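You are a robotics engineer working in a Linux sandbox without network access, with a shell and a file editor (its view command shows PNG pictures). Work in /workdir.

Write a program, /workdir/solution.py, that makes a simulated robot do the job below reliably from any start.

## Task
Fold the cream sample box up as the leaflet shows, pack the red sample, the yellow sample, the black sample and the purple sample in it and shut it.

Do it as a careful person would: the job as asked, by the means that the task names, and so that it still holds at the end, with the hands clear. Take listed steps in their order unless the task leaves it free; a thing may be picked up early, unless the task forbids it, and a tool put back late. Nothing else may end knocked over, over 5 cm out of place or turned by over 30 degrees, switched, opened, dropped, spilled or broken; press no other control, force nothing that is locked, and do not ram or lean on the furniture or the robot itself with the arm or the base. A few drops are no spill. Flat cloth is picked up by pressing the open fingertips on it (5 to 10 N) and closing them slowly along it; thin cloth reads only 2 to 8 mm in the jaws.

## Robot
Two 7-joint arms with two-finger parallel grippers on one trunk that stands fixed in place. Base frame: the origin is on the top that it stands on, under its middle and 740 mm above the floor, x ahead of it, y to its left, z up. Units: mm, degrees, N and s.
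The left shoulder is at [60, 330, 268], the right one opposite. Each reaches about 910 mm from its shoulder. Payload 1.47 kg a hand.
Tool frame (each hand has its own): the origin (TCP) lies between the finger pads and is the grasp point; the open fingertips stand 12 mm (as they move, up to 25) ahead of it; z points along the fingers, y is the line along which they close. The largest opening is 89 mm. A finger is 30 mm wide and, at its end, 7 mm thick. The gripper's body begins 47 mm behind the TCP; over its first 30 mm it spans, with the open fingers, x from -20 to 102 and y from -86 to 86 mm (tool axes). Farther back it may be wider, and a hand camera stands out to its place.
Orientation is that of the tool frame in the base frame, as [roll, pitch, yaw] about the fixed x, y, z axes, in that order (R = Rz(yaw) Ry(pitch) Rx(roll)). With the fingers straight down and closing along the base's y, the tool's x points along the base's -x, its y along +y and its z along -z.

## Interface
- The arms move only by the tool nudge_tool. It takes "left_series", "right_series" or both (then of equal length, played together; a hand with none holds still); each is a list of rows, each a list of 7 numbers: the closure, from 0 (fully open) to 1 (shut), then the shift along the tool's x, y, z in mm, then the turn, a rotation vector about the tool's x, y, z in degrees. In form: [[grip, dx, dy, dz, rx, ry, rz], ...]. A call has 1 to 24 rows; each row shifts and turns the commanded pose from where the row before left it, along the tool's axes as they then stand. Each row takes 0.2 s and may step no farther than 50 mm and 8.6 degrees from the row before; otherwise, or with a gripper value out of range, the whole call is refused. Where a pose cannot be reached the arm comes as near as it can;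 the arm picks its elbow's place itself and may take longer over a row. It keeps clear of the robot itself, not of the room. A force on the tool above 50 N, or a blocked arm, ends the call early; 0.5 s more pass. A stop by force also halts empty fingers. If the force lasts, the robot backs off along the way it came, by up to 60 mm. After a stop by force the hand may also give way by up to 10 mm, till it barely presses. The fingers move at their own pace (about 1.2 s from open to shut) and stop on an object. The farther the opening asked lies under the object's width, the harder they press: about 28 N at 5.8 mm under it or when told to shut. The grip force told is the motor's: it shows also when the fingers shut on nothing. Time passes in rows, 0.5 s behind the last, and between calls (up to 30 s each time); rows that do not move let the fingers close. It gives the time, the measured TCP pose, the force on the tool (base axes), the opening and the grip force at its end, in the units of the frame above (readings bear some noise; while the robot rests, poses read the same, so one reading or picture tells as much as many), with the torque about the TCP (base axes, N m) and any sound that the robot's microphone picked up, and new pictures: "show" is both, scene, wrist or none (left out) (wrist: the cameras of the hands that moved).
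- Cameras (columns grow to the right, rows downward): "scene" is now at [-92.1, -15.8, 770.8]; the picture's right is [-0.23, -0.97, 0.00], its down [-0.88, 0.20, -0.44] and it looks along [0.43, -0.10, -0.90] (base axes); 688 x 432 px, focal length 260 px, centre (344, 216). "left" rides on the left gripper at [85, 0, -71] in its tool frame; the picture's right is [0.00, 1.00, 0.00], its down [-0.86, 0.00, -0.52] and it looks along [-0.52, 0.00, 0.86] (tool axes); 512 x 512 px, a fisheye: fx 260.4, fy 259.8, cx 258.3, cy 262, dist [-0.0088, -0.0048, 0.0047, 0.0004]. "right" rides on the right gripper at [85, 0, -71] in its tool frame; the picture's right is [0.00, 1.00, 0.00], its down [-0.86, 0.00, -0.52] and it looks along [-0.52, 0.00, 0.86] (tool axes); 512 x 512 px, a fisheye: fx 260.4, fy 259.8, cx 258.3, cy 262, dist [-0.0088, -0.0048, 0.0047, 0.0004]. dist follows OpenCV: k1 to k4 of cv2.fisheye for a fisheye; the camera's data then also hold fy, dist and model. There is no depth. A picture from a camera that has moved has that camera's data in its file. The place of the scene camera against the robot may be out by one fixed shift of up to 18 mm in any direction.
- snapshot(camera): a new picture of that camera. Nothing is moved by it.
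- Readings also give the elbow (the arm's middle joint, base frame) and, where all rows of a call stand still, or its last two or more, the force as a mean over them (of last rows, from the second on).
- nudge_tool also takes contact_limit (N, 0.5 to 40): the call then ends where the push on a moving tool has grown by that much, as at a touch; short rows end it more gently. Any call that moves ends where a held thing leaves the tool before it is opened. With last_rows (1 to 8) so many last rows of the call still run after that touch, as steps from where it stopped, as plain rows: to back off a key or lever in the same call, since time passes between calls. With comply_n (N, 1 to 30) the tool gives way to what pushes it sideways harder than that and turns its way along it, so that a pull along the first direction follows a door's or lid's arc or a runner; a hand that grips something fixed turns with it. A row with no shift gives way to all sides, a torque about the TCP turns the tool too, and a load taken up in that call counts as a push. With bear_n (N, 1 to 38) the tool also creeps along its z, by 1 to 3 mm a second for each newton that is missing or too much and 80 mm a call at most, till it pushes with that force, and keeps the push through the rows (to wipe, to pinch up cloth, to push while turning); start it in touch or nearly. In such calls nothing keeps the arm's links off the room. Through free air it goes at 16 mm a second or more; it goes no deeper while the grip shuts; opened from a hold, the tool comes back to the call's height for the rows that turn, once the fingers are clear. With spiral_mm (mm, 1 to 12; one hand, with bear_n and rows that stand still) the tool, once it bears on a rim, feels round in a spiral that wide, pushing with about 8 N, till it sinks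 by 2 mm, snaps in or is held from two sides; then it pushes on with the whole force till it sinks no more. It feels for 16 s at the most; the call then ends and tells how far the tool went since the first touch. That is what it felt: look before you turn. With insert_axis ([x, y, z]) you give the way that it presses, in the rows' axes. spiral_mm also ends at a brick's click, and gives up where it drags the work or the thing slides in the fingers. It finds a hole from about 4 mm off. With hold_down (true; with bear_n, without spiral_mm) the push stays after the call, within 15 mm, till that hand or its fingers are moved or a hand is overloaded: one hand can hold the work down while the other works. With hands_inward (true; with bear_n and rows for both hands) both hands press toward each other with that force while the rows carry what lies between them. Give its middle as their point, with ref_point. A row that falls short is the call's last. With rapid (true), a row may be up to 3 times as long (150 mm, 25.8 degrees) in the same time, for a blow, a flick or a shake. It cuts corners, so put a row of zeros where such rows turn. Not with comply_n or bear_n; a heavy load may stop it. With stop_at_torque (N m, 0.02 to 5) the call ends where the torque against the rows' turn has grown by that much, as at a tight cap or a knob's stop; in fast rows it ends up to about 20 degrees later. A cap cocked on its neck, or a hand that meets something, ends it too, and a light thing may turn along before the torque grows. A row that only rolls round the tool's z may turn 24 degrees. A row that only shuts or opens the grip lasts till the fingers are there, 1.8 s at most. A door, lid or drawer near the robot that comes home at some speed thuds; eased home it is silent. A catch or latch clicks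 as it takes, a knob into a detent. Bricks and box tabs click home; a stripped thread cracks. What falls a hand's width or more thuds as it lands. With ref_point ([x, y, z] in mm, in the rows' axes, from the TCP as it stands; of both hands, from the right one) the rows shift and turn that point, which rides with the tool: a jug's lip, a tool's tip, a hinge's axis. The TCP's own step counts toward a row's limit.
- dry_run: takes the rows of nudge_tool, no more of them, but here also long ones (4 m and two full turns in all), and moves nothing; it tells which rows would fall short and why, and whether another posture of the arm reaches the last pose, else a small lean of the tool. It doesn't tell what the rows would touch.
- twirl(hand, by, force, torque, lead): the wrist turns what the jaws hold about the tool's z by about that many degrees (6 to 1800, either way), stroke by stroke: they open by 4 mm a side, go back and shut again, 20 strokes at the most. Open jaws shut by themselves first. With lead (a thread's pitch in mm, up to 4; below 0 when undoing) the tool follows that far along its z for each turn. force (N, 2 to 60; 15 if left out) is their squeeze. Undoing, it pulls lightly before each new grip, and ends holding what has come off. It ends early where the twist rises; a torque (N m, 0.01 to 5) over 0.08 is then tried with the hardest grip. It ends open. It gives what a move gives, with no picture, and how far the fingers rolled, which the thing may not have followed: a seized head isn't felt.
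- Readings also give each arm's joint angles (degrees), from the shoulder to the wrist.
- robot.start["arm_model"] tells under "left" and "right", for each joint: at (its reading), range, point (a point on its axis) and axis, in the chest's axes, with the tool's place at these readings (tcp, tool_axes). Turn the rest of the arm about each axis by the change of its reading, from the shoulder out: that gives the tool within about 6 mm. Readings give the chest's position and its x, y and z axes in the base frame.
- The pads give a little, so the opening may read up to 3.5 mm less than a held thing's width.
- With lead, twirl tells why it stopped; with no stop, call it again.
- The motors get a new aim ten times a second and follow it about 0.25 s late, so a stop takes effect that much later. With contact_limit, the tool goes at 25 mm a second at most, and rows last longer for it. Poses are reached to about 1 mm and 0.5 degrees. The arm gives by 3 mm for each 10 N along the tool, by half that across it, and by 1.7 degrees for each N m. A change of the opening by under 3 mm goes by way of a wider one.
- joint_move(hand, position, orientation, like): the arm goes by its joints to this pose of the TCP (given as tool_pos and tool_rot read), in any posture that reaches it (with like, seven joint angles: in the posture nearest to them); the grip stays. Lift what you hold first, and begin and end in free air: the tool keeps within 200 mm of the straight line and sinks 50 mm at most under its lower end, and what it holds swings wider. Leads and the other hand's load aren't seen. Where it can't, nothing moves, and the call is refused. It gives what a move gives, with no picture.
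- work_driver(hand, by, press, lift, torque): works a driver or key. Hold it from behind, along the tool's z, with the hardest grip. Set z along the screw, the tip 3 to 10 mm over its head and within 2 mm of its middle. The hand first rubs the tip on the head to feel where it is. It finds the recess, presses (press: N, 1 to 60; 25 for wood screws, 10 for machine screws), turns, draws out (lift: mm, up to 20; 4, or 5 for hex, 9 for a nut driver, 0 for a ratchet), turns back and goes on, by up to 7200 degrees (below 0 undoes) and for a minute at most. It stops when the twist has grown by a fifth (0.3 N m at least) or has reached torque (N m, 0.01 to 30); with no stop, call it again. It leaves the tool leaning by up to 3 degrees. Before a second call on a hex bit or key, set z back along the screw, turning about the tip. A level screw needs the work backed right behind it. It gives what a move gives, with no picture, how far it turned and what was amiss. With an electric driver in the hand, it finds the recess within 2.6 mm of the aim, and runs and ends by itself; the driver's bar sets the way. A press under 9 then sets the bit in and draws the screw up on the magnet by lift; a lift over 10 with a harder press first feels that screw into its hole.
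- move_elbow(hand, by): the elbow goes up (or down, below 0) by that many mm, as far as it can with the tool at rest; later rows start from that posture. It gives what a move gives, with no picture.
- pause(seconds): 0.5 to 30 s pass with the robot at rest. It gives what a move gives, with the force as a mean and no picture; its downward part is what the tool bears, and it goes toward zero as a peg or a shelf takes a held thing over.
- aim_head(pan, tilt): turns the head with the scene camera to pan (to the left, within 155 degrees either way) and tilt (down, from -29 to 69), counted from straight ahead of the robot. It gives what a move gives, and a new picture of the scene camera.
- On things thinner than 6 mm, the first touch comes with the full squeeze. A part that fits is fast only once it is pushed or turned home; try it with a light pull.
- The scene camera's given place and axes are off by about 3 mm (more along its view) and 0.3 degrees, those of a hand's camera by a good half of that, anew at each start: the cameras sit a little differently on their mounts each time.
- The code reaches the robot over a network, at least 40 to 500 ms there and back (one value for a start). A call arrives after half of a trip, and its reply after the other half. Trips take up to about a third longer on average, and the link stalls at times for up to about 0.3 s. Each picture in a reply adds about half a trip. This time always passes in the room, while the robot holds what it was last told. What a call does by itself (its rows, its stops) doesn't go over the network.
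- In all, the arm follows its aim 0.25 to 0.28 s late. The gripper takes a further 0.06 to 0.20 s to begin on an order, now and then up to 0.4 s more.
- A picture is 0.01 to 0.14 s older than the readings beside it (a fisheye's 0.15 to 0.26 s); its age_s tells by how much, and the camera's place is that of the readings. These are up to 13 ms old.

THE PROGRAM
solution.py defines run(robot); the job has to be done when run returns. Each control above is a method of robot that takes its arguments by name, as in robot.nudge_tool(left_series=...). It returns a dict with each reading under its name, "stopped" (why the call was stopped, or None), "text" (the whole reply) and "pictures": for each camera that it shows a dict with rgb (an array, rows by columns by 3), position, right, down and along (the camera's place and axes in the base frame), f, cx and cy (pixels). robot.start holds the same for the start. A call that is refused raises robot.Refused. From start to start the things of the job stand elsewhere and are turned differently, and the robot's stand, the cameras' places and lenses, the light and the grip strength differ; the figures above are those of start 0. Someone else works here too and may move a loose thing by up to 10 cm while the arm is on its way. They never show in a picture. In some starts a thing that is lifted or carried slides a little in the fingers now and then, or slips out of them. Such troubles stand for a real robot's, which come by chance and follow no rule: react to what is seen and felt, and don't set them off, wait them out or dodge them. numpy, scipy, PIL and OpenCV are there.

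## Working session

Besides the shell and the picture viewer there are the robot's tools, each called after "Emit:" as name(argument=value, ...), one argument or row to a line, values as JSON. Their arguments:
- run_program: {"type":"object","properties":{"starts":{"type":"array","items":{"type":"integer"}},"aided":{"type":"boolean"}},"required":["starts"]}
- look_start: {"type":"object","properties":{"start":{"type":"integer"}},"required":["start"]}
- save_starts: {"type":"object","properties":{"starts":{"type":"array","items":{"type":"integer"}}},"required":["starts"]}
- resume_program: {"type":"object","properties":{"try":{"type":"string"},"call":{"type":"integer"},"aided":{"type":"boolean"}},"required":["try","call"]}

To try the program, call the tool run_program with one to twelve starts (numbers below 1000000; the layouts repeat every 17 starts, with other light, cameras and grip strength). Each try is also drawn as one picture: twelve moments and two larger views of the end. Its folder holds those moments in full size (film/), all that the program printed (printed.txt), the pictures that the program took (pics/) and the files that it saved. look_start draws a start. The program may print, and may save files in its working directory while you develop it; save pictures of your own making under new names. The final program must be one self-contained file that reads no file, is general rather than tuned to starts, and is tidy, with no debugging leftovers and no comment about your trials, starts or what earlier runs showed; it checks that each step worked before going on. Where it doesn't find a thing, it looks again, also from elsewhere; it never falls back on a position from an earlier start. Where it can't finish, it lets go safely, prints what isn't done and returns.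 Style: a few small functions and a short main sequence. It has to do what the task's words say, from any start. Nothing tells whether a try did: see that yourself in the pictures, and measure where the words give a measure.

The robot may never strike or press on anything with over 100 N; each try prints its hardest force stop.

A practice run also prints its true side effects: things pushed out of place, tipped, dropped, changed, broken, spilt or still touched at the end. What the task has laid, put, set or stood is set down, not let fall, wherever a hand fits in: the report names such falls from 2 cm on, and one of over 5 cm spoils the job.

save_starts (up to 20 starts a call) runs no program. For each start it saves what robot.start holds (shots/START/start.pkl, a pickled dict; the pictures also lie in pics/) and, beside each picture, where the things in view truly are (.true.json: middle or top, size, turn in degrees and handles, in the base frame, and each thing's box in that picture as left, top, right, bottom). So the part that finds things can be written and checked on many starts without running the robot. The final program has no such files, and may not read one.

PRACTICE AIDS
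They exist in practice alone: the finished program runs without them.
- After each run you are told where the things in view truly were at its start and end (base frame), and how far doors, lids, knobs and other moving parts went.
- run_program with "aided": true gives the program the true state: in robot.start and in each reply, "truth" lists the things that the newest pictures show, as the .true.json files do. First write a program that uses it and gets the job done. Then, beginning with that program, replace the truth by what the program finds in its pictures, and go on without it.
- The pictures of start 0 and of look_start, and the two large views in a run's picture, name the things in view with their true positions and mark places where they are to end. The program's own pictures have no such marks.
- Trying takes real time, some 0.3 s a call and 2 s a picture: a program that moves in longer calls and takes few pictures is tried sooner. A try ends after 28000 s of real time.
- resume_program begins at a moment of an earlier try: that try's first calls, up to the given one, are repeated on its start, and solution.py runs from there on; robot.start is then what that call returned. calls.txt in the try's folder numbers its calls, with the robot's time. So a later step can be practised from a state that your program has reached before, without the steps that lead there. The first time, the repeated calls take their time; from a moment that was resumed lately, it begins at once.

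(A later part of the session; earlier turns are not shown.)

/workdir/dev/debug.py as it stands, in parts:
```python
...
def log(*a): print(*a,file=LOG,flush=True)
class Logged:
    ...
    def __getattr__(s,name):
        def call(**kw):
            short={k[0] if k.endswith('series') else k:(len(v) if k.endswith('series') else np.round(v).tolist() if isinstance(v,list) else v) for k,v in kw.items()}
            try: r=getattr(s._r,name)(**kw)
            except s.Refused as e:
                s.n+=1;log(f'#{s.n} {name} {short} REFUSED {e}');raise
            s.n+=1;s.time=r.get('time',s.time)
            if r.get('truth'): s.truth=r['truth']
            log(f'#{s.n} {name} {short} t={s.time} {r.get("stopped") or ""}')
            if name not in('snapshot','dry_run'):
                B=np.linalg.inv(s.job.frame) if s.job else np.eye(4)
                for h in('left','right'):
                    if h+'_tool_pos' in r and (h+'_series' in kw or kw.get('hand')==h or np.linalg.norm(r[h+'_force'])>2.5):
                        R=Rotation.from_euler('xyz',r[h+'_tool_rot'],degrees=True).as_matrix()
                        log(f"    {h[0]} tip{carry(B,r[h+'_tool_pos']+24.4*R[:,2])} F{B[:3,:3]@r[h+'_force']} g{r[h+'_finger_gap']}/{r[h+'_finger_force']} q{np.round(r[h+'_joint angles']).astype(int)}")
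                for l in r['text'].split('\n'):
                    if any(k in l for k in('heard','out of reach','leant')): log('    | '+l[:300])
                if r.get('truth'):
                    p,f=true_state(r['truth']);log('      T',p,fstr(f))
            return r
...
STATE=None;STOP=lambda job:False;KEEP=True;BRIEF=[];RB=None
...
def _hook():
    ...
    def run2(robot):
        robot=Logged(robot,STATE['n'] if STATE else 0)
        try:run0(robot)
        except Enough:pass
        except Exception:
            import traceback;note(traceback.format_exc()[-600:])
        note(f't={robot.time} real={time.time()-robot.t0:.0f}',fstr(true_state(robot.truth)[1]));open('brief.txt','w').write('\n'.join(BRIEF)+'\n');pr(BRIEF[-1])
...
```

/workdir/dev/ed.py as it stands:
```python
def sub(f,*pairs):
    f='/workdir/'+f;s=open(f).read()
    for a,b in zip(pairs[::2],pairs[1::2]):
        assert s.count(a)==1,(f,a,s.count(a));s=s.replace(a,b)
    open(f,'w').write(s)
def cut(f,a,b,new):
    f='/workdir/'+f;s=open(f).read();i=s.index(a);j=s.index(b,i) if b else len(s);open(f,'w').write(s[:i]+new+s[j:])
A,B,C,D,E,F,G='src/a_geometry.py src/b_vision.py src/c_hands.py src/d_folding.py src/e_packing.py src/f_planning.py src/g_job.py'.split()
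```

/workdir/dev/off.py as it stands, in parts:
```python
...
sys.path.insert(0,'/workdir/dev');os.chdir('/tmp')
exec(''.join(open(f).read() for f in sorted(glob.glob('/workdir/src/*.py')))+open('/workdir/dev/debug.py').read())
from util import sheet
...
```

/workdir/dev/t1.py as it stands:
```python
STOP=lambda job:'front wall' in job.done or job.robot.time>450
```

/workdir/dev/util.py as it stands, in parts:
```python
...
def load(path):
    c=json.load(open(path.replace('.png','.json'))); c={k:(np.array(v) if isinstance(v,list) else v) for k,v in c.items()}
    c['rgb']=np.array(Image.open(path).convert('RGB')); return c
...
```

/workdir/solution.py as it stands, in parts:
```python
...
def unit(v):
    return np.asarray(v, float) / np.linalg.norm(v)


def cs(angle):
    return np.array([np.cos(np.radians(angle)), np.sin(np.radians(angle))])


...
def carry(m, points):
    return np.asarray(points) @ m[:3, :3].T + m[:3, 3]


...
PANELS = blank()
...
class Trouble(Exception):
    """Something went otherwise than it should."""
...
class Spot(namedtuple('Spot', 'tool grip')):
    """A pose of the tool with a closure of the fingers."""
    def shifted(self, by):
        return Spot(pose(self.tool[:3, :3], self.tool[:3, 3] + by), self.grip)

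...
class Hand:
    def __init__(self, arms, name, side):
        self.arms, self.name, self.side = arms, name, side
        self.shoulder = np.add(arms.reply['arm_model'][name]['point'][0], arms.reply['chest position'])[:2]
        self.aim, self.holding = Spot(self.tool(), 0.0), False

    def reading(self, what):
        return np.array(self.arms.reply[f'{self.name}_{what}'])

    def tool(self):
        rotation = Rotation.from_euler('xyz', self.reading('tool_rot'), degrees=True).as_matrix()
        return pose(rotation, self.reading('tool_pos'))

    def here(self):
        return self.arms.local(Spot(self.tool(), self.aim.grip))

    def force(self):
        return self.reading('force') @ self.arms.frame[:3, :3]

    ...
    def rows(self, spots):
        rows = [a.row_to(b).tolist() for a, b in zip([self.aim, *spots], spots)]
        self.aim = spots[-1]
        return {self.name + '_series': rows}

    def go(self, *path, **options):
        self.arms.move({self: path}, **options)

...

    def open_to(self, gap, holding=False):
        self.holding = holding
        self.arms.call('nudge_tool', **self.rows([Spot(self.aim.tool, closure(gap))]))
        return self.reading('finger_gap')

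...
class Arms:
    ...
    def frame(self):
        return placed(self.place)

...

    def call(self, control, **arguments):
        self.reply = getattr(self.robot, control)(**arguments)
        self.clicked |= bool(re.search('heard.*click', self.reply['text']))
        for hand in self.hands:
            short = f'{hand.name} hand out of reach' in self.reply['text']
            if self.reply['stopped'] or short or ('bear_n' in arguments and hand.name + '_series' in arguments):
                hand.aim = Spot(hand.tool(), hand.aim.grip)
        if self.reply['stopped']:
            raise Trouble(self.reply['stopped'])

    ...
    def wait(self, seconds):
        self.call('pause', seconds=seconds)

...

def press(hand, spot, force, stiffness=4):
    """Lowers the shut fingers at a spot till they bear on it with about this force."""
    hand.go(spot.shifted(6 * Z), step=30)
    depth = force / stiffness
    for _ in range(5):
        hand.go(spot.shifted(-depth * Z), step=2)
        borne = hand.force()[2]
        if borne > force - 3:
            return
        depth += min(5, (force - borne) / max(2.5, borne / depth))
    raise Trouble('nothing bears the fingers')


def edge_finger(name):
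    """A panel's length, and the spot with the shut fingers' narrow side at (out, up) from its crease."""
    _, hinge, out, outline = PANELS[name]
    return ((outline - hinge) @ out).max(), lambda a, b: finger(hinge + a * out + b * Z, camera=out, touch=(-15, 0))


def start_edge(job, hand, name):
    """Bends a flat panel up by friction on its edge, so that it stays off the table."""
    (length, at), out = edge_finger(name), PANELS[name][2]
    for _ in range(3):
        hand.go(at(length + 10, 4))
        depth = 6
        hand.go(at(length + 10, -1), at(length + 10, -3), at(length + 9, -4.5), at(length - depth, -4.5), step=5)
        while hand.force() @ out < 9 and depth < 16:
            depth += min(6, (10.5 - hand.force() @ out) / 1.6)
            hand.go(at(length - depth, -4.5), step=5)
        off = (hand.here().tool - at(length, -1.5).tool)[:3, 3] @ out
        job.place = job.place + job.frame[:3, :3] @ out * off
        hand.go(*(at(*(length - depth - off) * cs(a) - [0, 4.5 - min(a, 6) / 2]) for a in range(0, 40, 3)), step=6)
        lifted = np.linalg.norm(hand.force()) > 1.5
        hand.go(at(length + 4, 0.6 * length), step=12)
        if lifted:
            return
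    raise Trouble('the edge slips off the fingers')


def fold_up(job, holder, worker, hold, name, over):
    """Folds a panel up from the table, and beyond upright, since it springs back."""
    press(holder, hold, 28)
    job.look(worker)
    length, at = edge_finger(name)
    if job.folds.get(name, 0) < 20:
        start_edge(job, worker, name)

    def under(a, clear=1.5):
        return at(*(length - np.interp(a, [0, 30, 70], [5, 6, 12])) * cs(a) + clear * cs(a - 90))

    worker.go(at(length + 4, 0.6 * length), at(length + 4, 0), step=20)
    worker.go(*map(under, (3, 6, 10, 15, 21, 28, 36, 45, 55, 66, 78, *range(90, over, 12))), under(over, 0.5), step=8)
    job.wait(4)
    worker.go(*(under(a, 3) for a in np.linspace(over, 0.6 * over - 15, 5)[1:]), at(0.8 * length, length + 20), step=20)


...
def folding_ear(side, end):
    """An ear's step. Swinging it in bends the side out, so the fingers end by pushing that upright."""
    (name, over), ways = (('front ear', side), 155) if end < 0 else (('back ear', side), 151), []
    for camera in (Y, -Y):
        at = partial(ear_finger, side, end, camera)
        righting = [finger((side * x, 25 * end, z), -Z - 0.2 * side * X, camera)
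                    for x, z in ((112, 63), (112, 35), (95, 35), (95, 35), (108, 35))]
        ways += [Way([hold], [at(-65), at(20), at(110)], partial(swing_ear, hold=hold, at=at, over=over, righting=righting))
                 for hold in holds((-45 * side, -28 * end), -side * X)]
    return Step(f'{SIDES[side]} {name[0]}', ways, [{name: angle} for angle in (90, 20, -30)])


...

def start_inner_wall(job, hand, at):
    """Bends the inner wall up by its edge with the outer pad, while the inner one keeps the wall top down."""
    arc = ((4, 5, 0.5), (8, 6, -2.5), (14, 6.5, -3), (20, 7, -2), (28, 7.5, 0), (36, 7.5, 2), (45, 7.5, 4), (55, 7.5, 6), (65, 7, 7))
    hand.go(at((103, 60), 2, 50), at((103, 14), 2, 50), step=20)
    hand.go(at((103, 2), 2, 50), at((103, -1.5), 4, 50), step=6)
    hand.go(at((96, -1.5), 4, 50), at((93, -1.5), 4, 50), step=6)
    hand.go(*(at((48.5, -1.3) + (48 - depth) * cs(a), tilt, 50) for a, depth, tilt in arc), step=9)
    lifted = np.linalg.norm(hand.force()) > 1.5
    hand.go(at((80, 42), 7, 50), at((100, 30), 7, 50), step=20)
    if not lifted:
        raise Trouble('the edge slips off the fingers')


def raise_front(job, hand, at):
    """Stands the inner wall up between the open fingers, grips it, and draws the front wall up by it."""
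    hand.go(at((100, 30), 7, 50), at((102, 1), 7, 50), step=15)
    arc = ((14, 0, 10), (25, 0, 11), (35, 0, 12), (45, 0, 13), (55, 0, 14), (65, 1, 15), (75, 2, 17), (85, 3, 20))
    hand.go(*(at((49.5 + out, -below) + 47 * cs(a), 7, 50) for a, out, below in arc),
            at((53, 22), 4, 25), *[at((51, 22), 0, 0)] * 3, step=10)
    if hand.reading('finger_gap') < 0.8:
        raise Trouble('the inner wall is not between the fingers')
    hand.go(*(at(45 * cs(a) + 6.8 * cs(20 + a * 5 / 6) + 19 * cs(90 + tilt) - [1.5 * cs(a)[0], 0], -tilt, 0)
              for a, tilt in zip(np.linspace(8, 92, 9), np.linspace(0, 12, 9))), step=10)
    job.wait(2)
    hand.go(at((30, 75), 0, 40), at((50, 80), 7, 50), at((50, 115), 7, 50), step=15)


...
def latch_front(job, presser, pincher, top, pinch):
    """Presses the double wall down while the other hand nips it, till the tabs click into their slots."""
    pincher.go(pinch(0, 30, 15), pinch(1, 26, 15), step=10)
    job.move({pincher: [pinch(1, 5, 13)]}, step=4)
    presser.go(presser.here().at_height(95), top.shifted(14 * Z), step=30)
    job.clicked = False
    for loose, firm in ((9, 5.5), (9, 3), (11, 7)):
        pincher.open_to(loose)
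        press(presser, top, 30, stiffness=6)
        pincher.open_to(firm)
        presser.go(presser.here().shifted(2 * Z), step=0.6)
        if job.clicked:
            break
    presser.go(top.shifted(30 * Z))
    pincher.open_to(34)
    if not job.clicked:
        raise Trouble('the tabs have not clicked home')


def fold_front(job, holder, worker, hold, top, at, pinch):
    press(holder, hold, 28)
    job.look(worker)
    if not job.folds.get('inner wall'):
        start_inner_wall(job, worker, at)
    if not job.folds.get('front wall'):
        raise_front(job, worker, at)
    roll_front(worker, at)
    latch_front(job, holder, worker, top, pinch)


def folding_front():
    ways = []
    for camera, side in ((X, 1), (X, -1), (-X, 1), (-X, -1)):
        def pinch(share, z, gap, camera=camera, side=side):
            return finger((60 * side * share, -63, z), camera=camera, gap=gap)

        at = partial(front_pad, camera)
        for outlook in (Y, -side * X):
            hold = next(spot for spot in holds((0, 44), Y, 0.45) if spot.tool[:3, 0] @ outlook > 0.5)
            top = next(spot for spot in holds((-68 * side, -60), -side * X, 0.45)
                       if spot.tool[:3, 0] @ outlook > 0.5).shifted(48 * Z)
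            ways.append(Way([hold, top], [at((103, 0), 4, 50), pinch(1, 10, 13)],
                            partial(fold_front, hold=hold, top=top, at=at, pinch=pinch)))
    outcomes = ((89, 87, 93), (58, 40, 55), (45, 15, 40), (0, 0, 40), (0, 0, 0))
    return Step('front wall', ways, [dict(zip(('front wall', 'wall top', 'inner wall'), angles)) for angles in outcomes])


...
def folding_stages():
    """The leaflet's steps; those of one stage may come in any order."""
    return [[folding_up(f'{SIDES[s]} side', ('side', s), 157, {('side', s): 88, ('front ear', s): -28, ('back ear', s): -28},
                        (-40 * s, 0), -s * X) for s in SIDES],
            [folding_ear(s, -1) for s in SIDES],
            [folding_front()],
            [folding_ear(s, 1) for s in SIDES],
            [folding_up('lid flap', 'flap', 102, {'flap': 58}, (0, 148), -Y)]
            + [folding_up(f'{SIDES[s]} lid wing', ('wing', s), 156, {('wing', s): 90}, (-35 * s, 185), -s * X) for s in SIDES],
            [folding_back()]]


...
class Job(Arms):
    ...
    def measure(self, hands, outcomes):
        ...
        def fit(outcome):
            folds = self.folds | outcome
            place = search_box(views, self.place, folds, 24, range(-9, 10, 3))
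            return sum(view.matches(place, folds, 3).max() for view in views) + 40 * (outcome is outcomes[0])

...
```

```bash
cd /workdir; python3 - <<'E'
exec(open('dev/ed.py').read())
sub(C,"self.aim, self.holding = Spot(self.tool(), 0.0), False","self.aim, self.holding, self.anchor = Spot(self.tool(), 0.0), False, None",
"""    def here(self):""","""    def tip(self):
        return carry(self.tool(), 24 * Z)

    def here(self):""",
"""        self.aim = spots[-1]
""","""        self.aim, self.anchor = spots[-1], None
""",
"""    def open_to(self""","""    def bear(self, spot, force):
        \"\"\"Shifts the aim from a spot till the fingers meet this force, and gives that shift.\"\"\"
        outward = unit([*self.tip()[:2] - self.shoulder, 0]) @ self.arms.frame[:3, :3]
        give = 0.33 * np.eye(3) + 0.14 * (np.outer(outward, Z) + np.outer(Z, outward))    # of the arm, in mm per N
        shift, missing = np.zeros(3), 0.7 * force
        for _ in range(6):
            shift -= give @ missing
            self.go(spot.shifted(shift), step=2)
            missing = force - self.force()
            if (spot.tool - self.here().tool)[:3, 3] @ unit(force) > 12:
                raise Trouble('the fingers meet nothing')
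            if np.linalg.norm(missing) < 3.5:
                break
        return shift

    def press(self, spot, force):
        \"\"\"Holds the box down at a spot, with a slight push toward the other hand.\"\"\"
        self.go(spot.shifted(6 * Z), step=30)
        self.bear(spot, force * (Z - 0.2 * unit(spot.tool[:3, 2] * [1, 1, 0])))
        self.anchor = self.tip()

    def open_to(self""",
"""    def call(self, control, **arguments):
""","""    def call(self, control, **arguments):
        \"\"\"Uses a control. The box's place follows a hand that holds it down, since the arms give.\"\"\"
""",
"""            short = f""","""            if hand.anchor is not None:
                self.place, hand.anchor = self.place + (hand.tip() - hand.anchor) * [1, 1, 0], hand.tip()
            short = f""")
cut(D,"def press(hand","def edge_finger","")
cut(D,"def start_edge","def fold_up",'''def start_edge(hand, name):
    """Bends a flat panel up by friction on its edge, so that it stays off the table."""
    (length, at), out = edge_finger(name), PANELS[name][2]
    for _ in range(3):
        hand.go(at(length + 6, 5))
        hand.go(at(length + 4, -1), step=2)
        shift = hand.bear(at(length, -1.5), 12 * out + 3 * Z)
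        hand.go(*(at(*(length + shift @ out) * cs(a) + [0, shift[2] - 1.5]) for a in range(3, 40, 3)), step=6)
        lifted = np.linalg.norm(hand.force()) > 1.5
        hand.go(at(length + 4, 0.6 * length), step=12)
        if lifted:
            return
    raise Trouble('the edge slips off the fingers')


''')
s=open(D).read().replace("press(holder, hold,","holder.press(hold,").replace("press(presser, top, 30, stiffness=6)","presser.press(top, 30)").replace("start_edge(job, worker","start_edge(worker");open(D,'w').write(s)
sub(D,"for angle in (90, 20, -30)]","for angle in (90, -20)]","('front ear', s): -28, ('back ear', s): -28","('front ear', s): -20, ('back ear', s): -20",
"""    hand.go(*(at((48.5, -1.3) + (48 - depth) * cs(a), tilt, 50) for a, depth, tilt in arc), step=9)
""","""    for part in (arc[:3], arc[3:6], arc[6:]):
        hand.go(*(at((48.5, -1.3) + (48 - depth) * cs(a), tilt, 50) for a, depth, tilt in part), step=9)
""",
"""    arc = ((14, 0, 10), (25, 0, 11), (35, 0, 12), (45, 0, 13), (55, 0, 14), (65, 1, 15), (75, 2, 17), (85, 3, 20))
    hand.go(*(at((49.5 + out, -below) + 47 * cs(a), 7, 50) for a, out, below in arc),
            at((53, 22), 4, 25), *[at((51, 22), 0, 0)] * 3, step=10)
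    if hand.reading('finger_gap') < 0.8:
""","""    hand.go(*(at(point, 7, 50) for point in ((95, 1), (90, 2), (86.5, 10), (82, 17))), step=6)
    hand.go(*(at(point, 7, 50) for point in ((77, 22), (70, 26), (64, 27.5), (56.5, 26.5))), step=10)
    hand.go(at((53, 22), 4, 25), *[at((51, 22), 0, 0)] * 3, step=10)
    hand.holding = True
    if hand.reading('finger_gap') < 0.8:
""",
"""    job.wait(2)
    hand.go(at((30""","""    job.wait(2)
    hand.holding = False
    hand.go(at((30""",
"""    if not job.folds.get('inner wall'):
        start_inner_wall(job, worker, at)
    if not job.folds.get('front wall'):
""","""    if not job.folds.get('front wall'):
        start_inner_wall(worker, at)
""","def start_inner_wall(job, hand","def start_inner_wall(hand",
"(58, 40, 55), (45, 15, 40), (0, 0, 40), (0, 0, 0))","(58, 40, 55), (44, 13, 23), (0, 8, 11), (0, 0, 0))")
sub(G,"+ 40 * (outcome is outcomes[0])","+ 200 * (outcome is outcomes[0])")
sub('dev/debug.py',"""        robot=Logged(robot,STATE""","""        global STATE
        if not robot.start['time']:STATE=None
        elif STATE and 'states' in STATE:STATE=min(STATE['states'],key=lambda s:np.abs(s['aims'][0][0][:3,3]-robot.start['left_tool_pos']).sum()+np.abs(s['aims'][1][0][:3,3]-robot.start['right_tool_pos']).sum())
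        robot=Logged(robot,STATE""",
"""log(f"    {h[0]} tip{carry(B,r[h+'_tool_pos']+24.4*R[:,2])}""","""A=s.job.hands[h=='right'].aim.tool if s.job else np.eye(4);tip=r[h+'_tool_pos']+24.4*R[:,2]
                        log(f"    {h[0]} tip{carry(B,tip)} e{B[:3,:3]@(tip-carry(A,24.4*Z))}""")
open('dev/mk','w').write('''#!/bin/sh
# mk [state.pkl ...]
cd /workdir; cat src/*.py dev/debug.py dev/t1.py > solution.py
[ -n "$1" ] && python3 -c "
import sys,base64,zlib,pickle;print('import zlib;STATE=pickle.loads(zlib.decompress(base64.b64decode(%r)))'%base64.b64encode(zlib.compress(pickle.dumps({'states':[pickle.load(open(f,'rb')) for f in sys.argv[1:]]}),9)))" "$@" >> solution.py
python3 -m py_compile solution.py; wc -c solution.py; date
''')
open('dev/t1.py','w').write("STOP=lambda job:('front wall' in job.done or job.robot.time>450) if not STATE else job.robot.time>STATE.setdefault('t0',job.robot.start['time'])+420\n")
open('dev/lg','w').write('''#!/bin/sh
# lg RUN 'title' N : the Nth attempt of a step, short
awk -v N=$3 -v T="BEGIN $2" '/BEGIN|SLIDE/{on=0} index($0,T){n++; on=(n==N)} on' /workdir/runs/$1/log.txt | grep -v "snapshot" | sed -e 's/ q\\[.*//' -e 's/nudge_tool //' -e "s/'position.*//" -e 's/  */ /g' -e 's/\\[ /[/g' | python3 -c "
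import sys,re
prev={};out=''
for l in sys.stdin:
    l=l.rstrip()
    if l.startswith(' T '):
        cur=dict(re.findall(r'(\\w+)=(-?\\d+)',l));m=re.search(r'\\[.*\\]',l);cur['']=m[0] if m else ''
        l=' T '+' '.join((k+'=' if k else '')+v for k,v in cur.items() if prev.get(k)!=v);prev|=cur
    out+=('\\n' if l[:1] in '#=' else '')+l[:130]
print(out)"
''')
E
chmod +x dev/lg; ls runs/080_start13/state*; dev/mk runs/080_start13/state258.pkl; dev/lg 080_start13 'left front ear' 1
```

```text
runs/080_start13/state101.pkl
runs/080_start13/state116.pkl
runs/080_start13/state132.pkl
runs/080_start13/state164.pkl
runs/080_start13/state178.pkl
runs/080_start13/state193.pkl
runs/080_start13/state21.pkl
runs/080_start13/state218.pkl
runs/080_start13/state258.pkl
runs/080_start13/state50.pkl
runs/080_start13/state69.pkl
runs/080_start13/state85.pkl
95567 solution.py
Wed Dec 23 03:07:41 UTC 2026

===== BEGIN left front ear r70 [316.2 -27.3 85.3]
#70 joint_move {'hand': 'right', r tip[-128.4 -62.6 111.1] F[0.4 0.2 0.5] g0.0/18.3 T Lbe=-22 Lfe=-22 Ls=86 Rbe=-25 Rfe=-25 Rs=87 [315.9 -27.7 85.4]
#71 joint_move {'hand': 'left', l tip[45.3 28.7 110.7] F[-0.5 -0.1 1. ] g0.1/21.4 T [315.8 -27.6 85.3] LOOK ['l', 'r'] moved 0.2 err [0.2 -0.4 -0.1] | Lbe=-28 Lfe=-28 Ls=88 Rbe=-28 Rfe=-28 Rs=88
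#74 {'l': 4} t=129.7 l tip[45.9 31. 8.8] F[-0.2 -0.5 0.2] g0.1/21.6 T 
#75 {'l': 5} t=131.3 l tip[45. 28.8 3.2] F[1.9 2.6 8.4] g0.1/21.0 T [316. -28. 85.5]
#76 {'l': 2} t=132.4 l tip[44.3 28.1 2.8] F[5.6 3.3 17. ] g0.1/21.3 T [316.6 -29. 85.5] LOOK ['r'] moved 1.0 err [1.3 -0.4 -0.3] | Lbe=-28 Lfe=-28 Ls=88 Rbe=-28 Rfe=-28 Rs=88
#78 {'r': 5} t=134.3 l tip[44.1 28.9 2.8] F[4.9 2.9 16.3] g0.1/21.0 r tip[-129.2 -61.2 13.1] F[0.8 0.3 -0.3] g0.0/17.9 T [316.8 -29. 85.5]
#79 {'r': 15} t=137.9 l tip[43.5 29.1 3. ] F[4.1 3. 16.3] g0.1/20.9 r tip[-54.6 -33.6 14. ] F[0.7 -0.7 0.1] g0.0/17.6 T Lfe=151 Ls=78 [317. -29.4 85.3]
#80 pause {'seconds': 4} t=142.5 l tip[43.2 28.8 3. ] F[3.3 2.2 16. ] g0.1/21.0 T [317.2 -29.6 85.3]
#81 {'r': 12} t=145.6 l tip[43.1 28.7 3. ] F[2.5 3.2 15.1] g0.1/20.9 r tip[-111.9 -25.9 31.6] F[0.1 -1.2 0.4] g0.0/17.8 T Lfe=87 [317.4 -29.8 85.7]
#82 {'r': 8} t=147.8 l tip[44. 28.3 2.8] F[4. 2.7 16.3] g0.1/21.2 r tip[-108.1 -24.8 33.6] F[0.2 -0.9 0.3] g0.0/18.5 T Ls=87 [317.8 -29. 85.9]
#83 {'l': 5, 'r': 5} t=149.4 l tip[44.2 30.1 110.2] F[0.3 -0.7 -0.8] g0.1/21.3 r tip[-108.3 -24.9 110. ] F[0.6 0.5 -0.2] g0.0/18.3 T [317.4 -28.8 85.7] LOOK ['l', 'r'] moved 1.6 err [0.2 -0.6 -0. ] | Lbe=-28 Lfe=90 Ls=88 Rbe=-28 Rfe=-28 Rs=88
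===== #69 r70 Lfe=90/87
```

Emit:
resume_program(
  try="080_start13",
  call=258,
  aided=true,
)

```text
start 13: the program ran to its end; ended at 891 s after 294 calls; force stops 4, the hardest at 58 N; side effects: none; picture: runs/081_start13/film.png
truly, at the start (base frame, mm): cream sample box middle [196.0, 4.0, 2.0], turned 85.0 degrees; red sample middle [314.0, 256.0, 18.0], turned 155.0 degrees; cream sample box inside top [194.0, 4.0, 3.0], turned 85.0 degrees; yellow sample middle [245.0, 289.0, 18.0], turned 155.0 degrees; black sample middle [282.0, 188.0, 18.0], turned 155.0 degrees; purple sample middle [213.0, 220.0, 18.0], turned 155.0 degrees; cream sample box inner wall middle [336.0, -9.0, 2.0], turned to 0.0 degrees (shut 90.0, open 0.0); cream sample box wall top middle [311.0, -7.0, 2.0], turned to -0.0 degrees (shut 90.0, open 0.0); cream sample box front wall middle [285.0, -5.0, 2.0], turned to -0.0 degrees (shut 90.0, open 0.0); cream sample box right front ear middle [297.0, 104.0, 2.0], turned to -0.0 degrees (shut 90.0, open 0.0); cream sample box left front ear middle [277.0, -113.0, 2.0], turned to -0.0 degrees (shut 90.0, open 0.0); cream sample box right side middle [206.0, 112.0, 2.0], turned to 0.0 degrees (shut 90.0, open 0.0); folded blue work t-shirt middle [162.0, 714.0, 29.0], turned 91.0 degrees; sample board middle [263.0, 238.0, 4.0], turned 155.0 degrees; folded blue work t-shirt middle [144.0, 709.0, 9.0], turned 89.0 degrees; cream sample box left side middle [186.0, -105.0, 2.0], turned to 0.0 degrees (shut 90.0, open 0.0)
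truly, at the end (base frame, mm): cream sample box inside top [305.0, -164.0, 3.0], turned -130.0 degrees; cream sample box back wall middle [356.0, -206.0, 24.0], turned to 87.4 degrees (shut 90.0, open 0.0); cream sample box lid middle [309.0, -167.0, 43.0], turned to 95.5 degrees (shut 90.0, open 0.0); cream sample box right side middle [249.0, -229.0, 24.0], turned to 91.1 degrees (shut 90.0, open 0.0); sample board middle [268.0, 237.0, 4.0], turned 155.0 degrees; cream sample box left side middle [358.0, -96.0, 24.0], turned to 90.6 degrees (shut 90.0, open 0.0); cream sample box wall top middle [255.0, -122.0, 47.0], turned to 85.3 degrees (shut 90.0, open 0.0); cream sample box lid flap middle [261.0, -128.0, 22.0], turned to 84.0 degrees (shut 90.0, open 0.0); cream sample box inner wall middle [257.0, -125.0, 25.0], turned to 93.8 degrees (shut 90.0, open 0.0); cream sample box front wall middle [252.0, -120.0, 24.0], turned to 89.4 degrees (shut 90.0, open 0.0)
truly, parts that move: cream sample box inner wall turns from 90 (shut) to 0 (open) degrees: 0 at the start, 0 to 133.1 on the way, 93.8 at the end; cream sample box wall top turns from 90 (shut) to 0 (open) degrees: -0 at the start, -0 to 87.8 on the way, 85.3 at the end; cream sample box front wall turns from 90 (shut) to 0 (open) degrees: -0 at the start, -0.2 to 90.7 on the way, 89.4 at the end; cream sample box right front ear turns from 90 (shut) to 0 (open) degrees: -0 at the start, -52.8 to 155.5 on the way, 89.6 at the end; cream sample box left front ear turns from 90 (shut) to 0 (open) degrees: -0 at the start, -47.8 to 151.4 on the way, 89.6 at the end; cream sample box right side turns from 90 (shut) to 0 (open) degrees: 0 at the start, 0 to 152.9 on the way, 91.1 at the end; cream sample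 box left side turns from 90 (shut) to 0 (open) degrees: 0 at the start, 0 to 151.5 on the way, 90.6 at the end; cream sample box back wall turns from 90 (shut) to 0 (open) degrees: -0 at the start, -0.7 to 90.7 on the way, 87.4 at the end
t=890.5 real=661 Lbe=90 Ls=91 Lw=89 Rbe=90 Rs=91 Rw=89 bw=87 l=96 wt=85
```

Emit:
run_program(
  starts=[0,14,7],
  aided=true,
)

```text
start 0: the program ran to its end; ended at 484 s after 282 calls; force stops 2, the hardest at 54 N; side effects: none; picture: runs/082_start0/film.png
truly, at the start (base frame, mm): cream sample box middle [185.0, -178.0, 2.0], turned -161.0 degrees; red sample middle [190.0, 189.0, 18.0], turned -34.0 degrees; cream sample box inside top [185.0, -179.0, 3.0], turned -161.0 degrees; yellow sample middle [253.0, 147.0, 18.0], turned -34.0 degrees; black sample middle [232.0, 252.0, 18.0], turned -34.0 degrees; purple sample middle [295.0, 210.0, 18.0], turned -34.0 degrees; cream sample box left front ear middle [259.0, -56.0, 2.0], turned to -0.0 degrees (shut 90.0, open 0.0); cream sample box left side middle [288.0, -143.0, 2.0], turned to 0.0 degrees (shut 90.0, open 0.0); sample board middle [242.0, 200.0, 4.0], turned -34.0 degrees; cream sample box left back ear middle [316.0, -227.0, 2.0], turned to 0.0 degrees (shut 90.0, open 0.0)
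truly, at the end (base frame, mm): cream sample box middle [273.0, -48.0, 2.0], turned -99.0 degrees; red sample middle [189.0, 191.0, 18.0], turned -33.0 degrees; cream sample box inside top [275.0, -48.0, 3.0], turned -99.0 degrees; yellow sample middle [253.0, 150.0, 18.0], turned -33.0 degrees; black sample middle [231.0, 255.0, 18.0], turned -33.0 degrees; purple sample middle [295.0, 213.0, 18.0], turned -33.0 degrees; cream sample box inner wall middle [187.0, -34.0, 59.0], turned to 70.6 degrees (shut 90.0, open 0.0); cream sample box right front ear middle [201.0, -96.0, 25.0], turned to 88.7 degrees (shut 90.0, open 0.0); cream sample box wall top middle [176.0, -32.0, 38.0], turned to 7.8 degrees (shut 90.0, open 0.0); cream sample box front wall middle [192.0, -35.0, 18.0], turned to 48.1 degrees (shut 90.0, open 0.0); cream sample box right side middle [259.0, -134.0, 24.0], turned to 87.5 degrees (shut 90.0, open 0.0); cream sample box left side middle [287.0, 39.0, 24.0], turned to 87.2 degrees (shut 90.0, open 0.0); cream sample box left front ear middle [219.0, 21.0, 25.0], turned to 88.4 degrees (shut 90.0, open 0.0); cream sample box left back ear middle [374.0, 34.0, 23.0], turned to -22.5 degrees (shut 90.0, open 0.0); cream sample box right back ear middle [343.0, -159.0, 24.0], turned to -24.8 degrees (shut 90.0, open 0.0); cream sample box back wall middle [361.0, -62.0, 2.0], turned to 0.3 degrees (shut 90.0, open 0.0)
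truly, parts that move: cream sample box left front ear turns from 90 (shut) to 0 (open) degrees: -0 at the start, -52.9 to 153.5 on the way, 88.4 at the end; cream sample box left side turns from 90 (shut) to 0 (open) degrees: 0 at the start, 0 to 153 on the way, 87.2 at the end; cream sample box left back ear turns from 90 (shut) to 0 (open) degrees: 0 at the start, -52.9 to 0.3 on the way, -22.5 at the end; cream sample box left lid wing turns from 90 (shut) to 0 (open) degrees: 0 at the start, 0 to 0 on the way, 0 at the end; cream sample box lid flap turns from 90 (shut) to 0 (open) degrees: 0 at the start, 0 to 0 on the way, -0 at the end; cream sample box lid turns from 90 (shut) to 0 (open) degrees: -0 at the start, -1.1 to 0.2 on the way, -1.1 at the end; cream sample box back wall turns from 90 (shut) to 0 (open) degrees: -0 at the start, -0.4 to 0.7 on the way, 0.3 at the end; cream sample box front wall turns from 90 (shut) to 0 (open) degrees: -0 at the start, -0.2 to 90.6 on the way, 48.1 at the end
t=484.2 real=698 Lbe=-22 Lfe=88 Ls=87 Rbe=-25 Rfe=89 Rs=88 fw=48 iw=71 wt=8

start 14: the program ran to its end; ended at 428 s after 188 calls; force stops 0; side effects: sample box front is still touched; sample box roll is still touched; sample box inner is still touched; picture: runs/082_start14/film.png
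truly, at the start (base frame, mm): cream sample box middle [264.0, -173.0, 2.0], turned 168.0 degrees; red sample middle [188.0, 255.0, 18.0], turned -61.0 degrees; cream sample box inside top [264.0, -174.0, 3.0], turned 168.0 degrees; yellow sample middle [225.0, 189.0, 18.0], turned -61.0 degrees; black sample middle [255.0, 292.0, 18.0], turned -61.0 degrees; purple sample middle [292.0, 226.0, 18.0], turned -61.0 degrees; cream sample box left front ear middle [391.0, -106.0, 2.0], turned to -0.0 degrees (shut 90.0, open 0.0); cream sample box inner wall middle [294.0, -35.0, 2.0], turned to 0.0 degrees (shut 90.0, open 0.0); cream sample box wall top middle [289.0, -60.0, 2.0], turned to -0.0 degrees (shut 90.0, open 0.0); cream sample box front wall middle [283.0, -85.0, 2.0], turned to -0.0 degrees (shut 90.0, open 0.0); cream sample box left side middle [371.0, -196.0, 2.0], turned to 0.0 degrees (shut 90.0, open 0.0); sample board middle [240.0, 240.0, 4.0], turned -61.0 degrees; cream sample box right front ear middle [177.0, -60.0, 2.0], turned to -0.0 degrees (shut 90.0, open 0.0); cream sample box left back ear middle [352.0, -282.0, 2.0], turned to 0.0 degrees (shut 90.0, open 0.0); folded blue work t-shirt middle [161.0, 614.0, 29.0], turned 91.0 degrees; folded blue work t-shirt middle [144.0, 609.0, 9.0], turned 89.0 degrees
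truly, at the end (base frame, mm): cream sample box middle [494.0, 365.0, 222.0], turned 0.0 degrees; red sample middle [188.0, 255.0, 18.0], turned -61.0 degrees; yellow sample middle [225.0, 189.0, 18.0], turned -61.0 degrees; black sample middle [255.0, 292.0, 18.0], turned -61.0 degrees; purple sample middle [292.0, 226.0, 18.0], turned -61.0 degrees; cream sample box inner wall middle [488.0, 329.0, 314.0], turned to 110.2 degrees (shut 90.0, open 0.0); cream sample box wall top middle [488.0, 309.0, 319.0], turned to 15.3 degrees (shut 90.0, open 0.0); cream sample box front wall middle [489.0, 315.0, 294.0], turned to 25.9 degrees (shut 90.0, open 0.0); cream sample box left front ear middle [430.0, 341.0, 284.0], turned to 87.6 degrees (shut 90.0, open 0.0); cream sample box right front ear middle [548.0, 340.0, 288.0], turned to 89.0 degrees (shut 90.0, open 0.0); cream sample box left side middle [404.0, 382.0, 232.0], turned to 84.2 degrees (shut 90.0, open 0.0); cream sample box right side middle [579.0, 382.0, 242.0], turned to 88.8 degrees (shut 90.0, open 0.0); cream sample box back wall middle [497.0, 425.0, 156.0], turned to -0.4 degrees (shut 90.0, open 0.0); cream sample box left back ear middle [402.0, 440.0, 166.0], turned to -13.1 degrees (shut 90.0, open 0.0); cream sample box right back ear middle [596.0, 439.0, 179.0], turned to -30.4 degrees (shut 90.0, open 0.0); cream sample box lid middle [501.0, 480.0, 92.0], turned to -0.6 degrees (shut 90.0, open 0.0)
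truly, parts that move: cream sample box left front ear turns from 90 (shut) to 0 (open) degrees: -0 at the start, -31.4 to 154.4 on the way, 87.6 at the end; cream sample box inner wall turns from 90 (shut) to 0 (open) degrees: 0 at the start, 0 to 133.1 on the way, 110.2 at the end; cream sample box wall top turns from 90 (shut) to 0 (open) degrees: -0 at the start, -1.1 to 56.6 on the way, 15.3 at the end; cream sample box front wall turns from 90 (shut) to 0 (open) degrees: -0 at the start, -0.2 to 90.6 on the way, 25.9 at the end; cream sample box left side turns from 90 (shut) to 0 (open) degrees: 0 at the start, 0 to 147.6 on the way, 84.2 at the end; cream sample box right front ear turns from 90 (shut) to 0 (open) degrees: -0 at the start, -61 to 156.2 on the way, 89 at the end; cream sample box left back ear turns from 90 (shut) to 0 (open) degrees: 0 at the start, -31.4 to 0.1 on the way, -13.1 at the end; cream sample box left lid wing turns from 90 (shut) to 0 (open) degrees: 0 at the start, 0 to 0 on the way, 0 at the end
t=428.2 real=649 Lbe=-13 Lfe=88 Ls=84 Rbe=-30 Rfe=89 Rs=89 fw=26 iw=110 wt=15

start 7: the program ran to its end; ended at 337 s after 182 calls; force stops 1, the hardest at 50 N; side effects: none; picture: runs/082_start7/film.png
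truly, at the start (base frame, mm): cream sample box middle [163.0, 130.0, 2.0], turned -98.0 degrees; red sample middle [189.0, -238.0, 18.0], turned -11.0 degrees; cream sample box inside top [165.0, 130.0, 3.0], turned -98.0 degrees; yellow sample middle [264.0, -252.0, 18.0], turned -11.0 degrees; black sample middle [203.0, -163.0, 18.0], turned -11.0 degrees; purple sample middle [278.0, -177.0, 18.0], turned -11.0 degrees; blue work t-shirt middle [592.0, -533.0, 48.0], its own corners (two of the hem, then the upper outer ends) [[498.0, -541.0, 8.0], [602.0, -513.0, 6.0], [512.0, -662.0, 16.0], [523.0, -473.0, 5.0]], the middle of its top edge [703.0, -565.0, 8.0], 12% lying open; cream sample box lid flap middle [413.0, 94.0, 2.0], turned to 0.0 degrees (shut 90.0, open 0.0); cream sample box right lid wing middle [324.0, 8.0, 2.0], turned to 0.0 degrees (shut 90.0, open 0.0); cream sample box lid middle [335.0, 106.0, 2.0], turned to -0.0 degrees (shut 90.0, open 0.0); white laundry tub middle [600.0, -555.0, 45.0], turned -90.0 degrees; cream sample box left lid wing middle [351.0, 203.0, 2.0], turned to 0.0 degrees (shut 90.0, open 0.0); cream sample box right back ear middle [236.0, 10.0, 2.0], turned to 0.0 degrees (shut 90.0, open 0.0); cream sample box back wall middle [252.0, 118.0, 2.0], turned to -0.0 degrees (shut 90.0, open 0.0); cream sample box left back ear middle [266.0, 225.0, 2.0], turned to 0.0 degrees (shut 90.0, open 0.0); folded blue work t-shirt middle [189.0, -564.0, 29.0], turned -89.0 degrees
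truly, at the end (base frame, mm): cream sample box middle [384.0, 49.0, 2.0], turned -91.0 degrees; red sample middle [189.0, -238.0, 18.0], turned -11.0 degrees; cream sample box inside top [386.0, 49.0, 3.0], turned -91.0 degrees; yellow sample middle [264.0, -252.0, 18.0], turned -11.0 degrees; black sample middle [203.0, -163.0, 18.0], turned -11.0 degrees; purple sample middle [278.0, -177.0, 18.0], turned -11.0 degrees; cream sample box wall top middle [321.0, 50.0, 47.0], turned to 82.7 degrees (shut 90.0, open 0.0); cream sample box inner wall middle [325.0, 50.0, 25.0], turned to 96.3 degrees (shut 90.0, open 0.0); cream sample box front wall middle [318.0, 50.0, 24.0], turned to 89.4 degrees (shut 90.0, open 0.0); cream sample box right side middle [382.0, -38.0, 24.0], turned to 89.0 degrees (shut 90.0, open 0.0); cream sample box left side middle [386.0, 136.0, 24.0], turned to 89.0 degrees (shut 90.0, open 0.0); cream sample box right back ear middle [468.0, -52.0, 24.0], turned to -26.5 degrees (shut 90.0, open 0.0); cream sample box left back ear middle [472.0, 146.0, 24.0], turned to -28.6 degrees (shut 90.0, open 0.0); cream sample box back wall middle [474.0, 47.0, 2.0], turned to -0.0 degrees (shut 90.0, open 0.0); sample board middle [234.0, -207.0, 4.0], turned -11.0 degrees; cream sample box right lid wing middle [558.0, -54.0, 2.0], turned to 0.0 degrees (shut 90.0, open 0.0)
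truly, parts that move: cream sample box lid flap turns from 90 (shut) to 0 (open) degrees: 0 at the start, 0 to 0 on the way, 0 at the end; cream sample box right lid wing turns from 90 (shut) to 0 (open) degrees: 0 at the start, 0 to 0.1 on the way, 0 at the end; cream sample box lid turns from 90 (shut) to 0 (open) degrees: -0 at the start, -0.4 to -0 on the way, -0.4 at the end; cream sample box left lid wing turns from 90 (shut) to 0 (open) degrees: 0 at the start, 0 to 0 on the way, 0 at the end; cream sample box right back ear turns from 90 (shut) to 0 (open) degrees: 0 at the start, -56.2 to 0.2 on the way, -26.5 at the end; cream sample box back wall turns from 90 (shut) to 0 (open) degrees: -0 at the start, -0.4 to 2 on the way, -0 at the end; cream sample box left back ear turns from 90 (shut) to 0 (open) degrees: 0 at the start, -58.5 to 0.3 on the way, -28.6 at the end; cream sample box left side turns from 90 (shut) to 0 (open) degrees: 0 at the start, 0 to 154.6 on the way, 89 at the end
t=335.9 real=488 Lbe=-29 Lfe=90 Ls=89 Rbe=-26 Rfe=90 Rs=89 fw=89 iw=96 wt=83
```

```bash
cd /workdir; for d in runs/081* runs/082*; do echo $d; cat $d/brief.txt; done
```

```text
runs/081_start13
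#258 r38  Rbe=90/94
#277 l5  Lbe=90/94
slide l [ 147 -172  331] [ 0 -2  0]
#293 r23  Rw=0/0
Setback: stopped in row 7 (left hand): the force on the tool passed its limit at 51 N (the readings are from after the 
#314 r23  Rw=0/0
Setback: stopped in row 2 (left hand): the force on the tool passed its limit at 50 N (the readings are from after the 
#327 r23  Rw=0/0
Setback: stopped in row 7 (left hand): the force on the tool passed its limit at 58 N (the readings are from after the 
#335 r23  Rw=90/89
#361 l13  Lw=90/90
#384 l9  f=58/57
slide l [ 298 -164  301] [-3 -1  0]
ERR [ -1.1 -10.5  -0.6]
#407 l19  bw=42/-1
ERR [-1.3 -8.4  0.1]
ERR [-1.7 -5.6  0.1]
#439 l92 red sample
#458 l36 yellow sample
#476 l73 black sample
slide r [ 307 -167  230] [0 3 0]
#494 r39 purple sample
#523 r17  bw=88/87 l=93/96 f=86/84
The box is folded, packed and shut.
t=890.5 real=661 Lbe=90 Ls=91 Lw=89 Rbe=90 Rs=91 Rw=89 bw=87 l=96 wt=85
runs/082_start0
survey [ 185. -178.  559.] err [-0.1 -0.4 -0.5]
slide r [335 -58 559] [-37 -36  -6]
slide l [327 -48 552] [ 1 -6  0]
#21 r14  Rs=88/87 Rfe=-20/-25 Rbe=-20/-25
slide l [250 -98 493] [1 0 0]
#63 r32  Ls=88/87 Lfe=-20/-24 Lbe=-20/-24
#100 r37  Lfe=90/88
#116 l20  Rfe=90/89
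slide l [293 -52 623] [ 1 -1  0]
#133 r23  fw=58/52 wt=40/8 iw=55/71
Setback: stopped in row 6 (right hand): the force on the tool passed its limit at 52 N (the readings are from after the
slide l [294 -35 614] [ 2 -1  0]
#182 r23  fw=58/48 wt=40/8 iw=55/71
Setback: stopped in row 4 (right hand): the force on the tool passed its limit at 54 N (the readings are from after the
ERR [-0.2 -6.5  0.1]
#216 r19  fw=58/48 wt=40/8 iw=55/71
Setback: the tabs have not clicked home
t=484.2 real=698 Lbe=-22 Lfe=88 Ls=87 Rbe=-25 Rfe=89 Rs=88 fw=48 iw=71 wt=8
runs/082_start14
survey [ 264. -172.  168.] err [ 0.3 -0.8  0. ]
slide l [219 -37 168] [ 10 -44   1]
#21 r5  Ls=88/85 Lfe=-20/-13 Lbe=-20/-13
slide l [320 -18 199] [0 0 0]
#53 r23  Rs=88/89 Rfe=-20/-31 Rbe=-20/-31
#90 l50  Lfe=90/89
#105 r14  Rfe=90/90
ERR [-39.    0.5  -0.9]
#122 l15  fw=58/86 wt=40/39 iw=55/107
Setback: the fingers meet nothing
ERR [-74.9  21.1 -28.8]
#165 l17  fw=58/60 wt=40/31 iw=55/85
ERR [-138.5  -33.9  -78. ]
slide l [305  41 156] [ 37 186  32]
ERR [-148.1   -2.9  -86.6]
slide l [312  32 158] [140 326  33]
ERR [-126.2   21.8 -101.6]
slide l [317  13 171] [264 462   8]
ERR [-148.1  -12.9  -83.2]
slide l [311  40 159] [387 548  26]
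Setback: stopped (left hand): the arm was blocked (forearm on something outside); the commanded pose is now the measure
Setback: stopped (left hand): the arm was blocked (forearm on something outside); the commanded pose is now the measure
Setback: stopped (left hand): the arm was blocked (forearm on something outside); the commanded pose is now the measure
Setback: stopped (left hand): the arm was blocked (forearm on something outside); the commanded pose is now the measure
Setback: stopped (left hand): the arm was blocked (forearm on something outside); the commanded pose is now the measure
Setback: stopped (left hand): the arm was blocked (forearm on something outside); the commanded pose is now the measure
Not done: front wall, right back ear, left back ear, lid flap, right lid wing, left lid wing, back wall, red s
t=428.2 real=649 Lbe=-13 Lfe=88 Ls=84 Rbe=-30 Rfe=89 Rs=89 fw=26 iw=110 wt=15
runs/082_start7
survey [164. 131. 262.] err [-0.4  0.4 -0.1]
Setback: stopped in row 7 (left hand): the force on the tool passed its limit at 50 N (the readings are from after the 
slide l [388  40 262] [-102   -6    6]
#28 l16  Ls=88/88 Lfe=-20/-29 Lbe=-20/-29
slide l [391  34 268] [1 1 0]
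#65 r43  Rs=88/88 Rfe=-20/-27 Rbe=-20/-27
#99 r30  Rfe=90/88
#116 l19  Lfe=90/90
#133 l43  fw=89/89 wt=87/83 iw=93/96
t=335.9 real=488 Lbe=-29 Lfe=90 Ls=89 Rbe=-26 Rfe=90 Rs=89 fw=89 iw=96 wt=83
```

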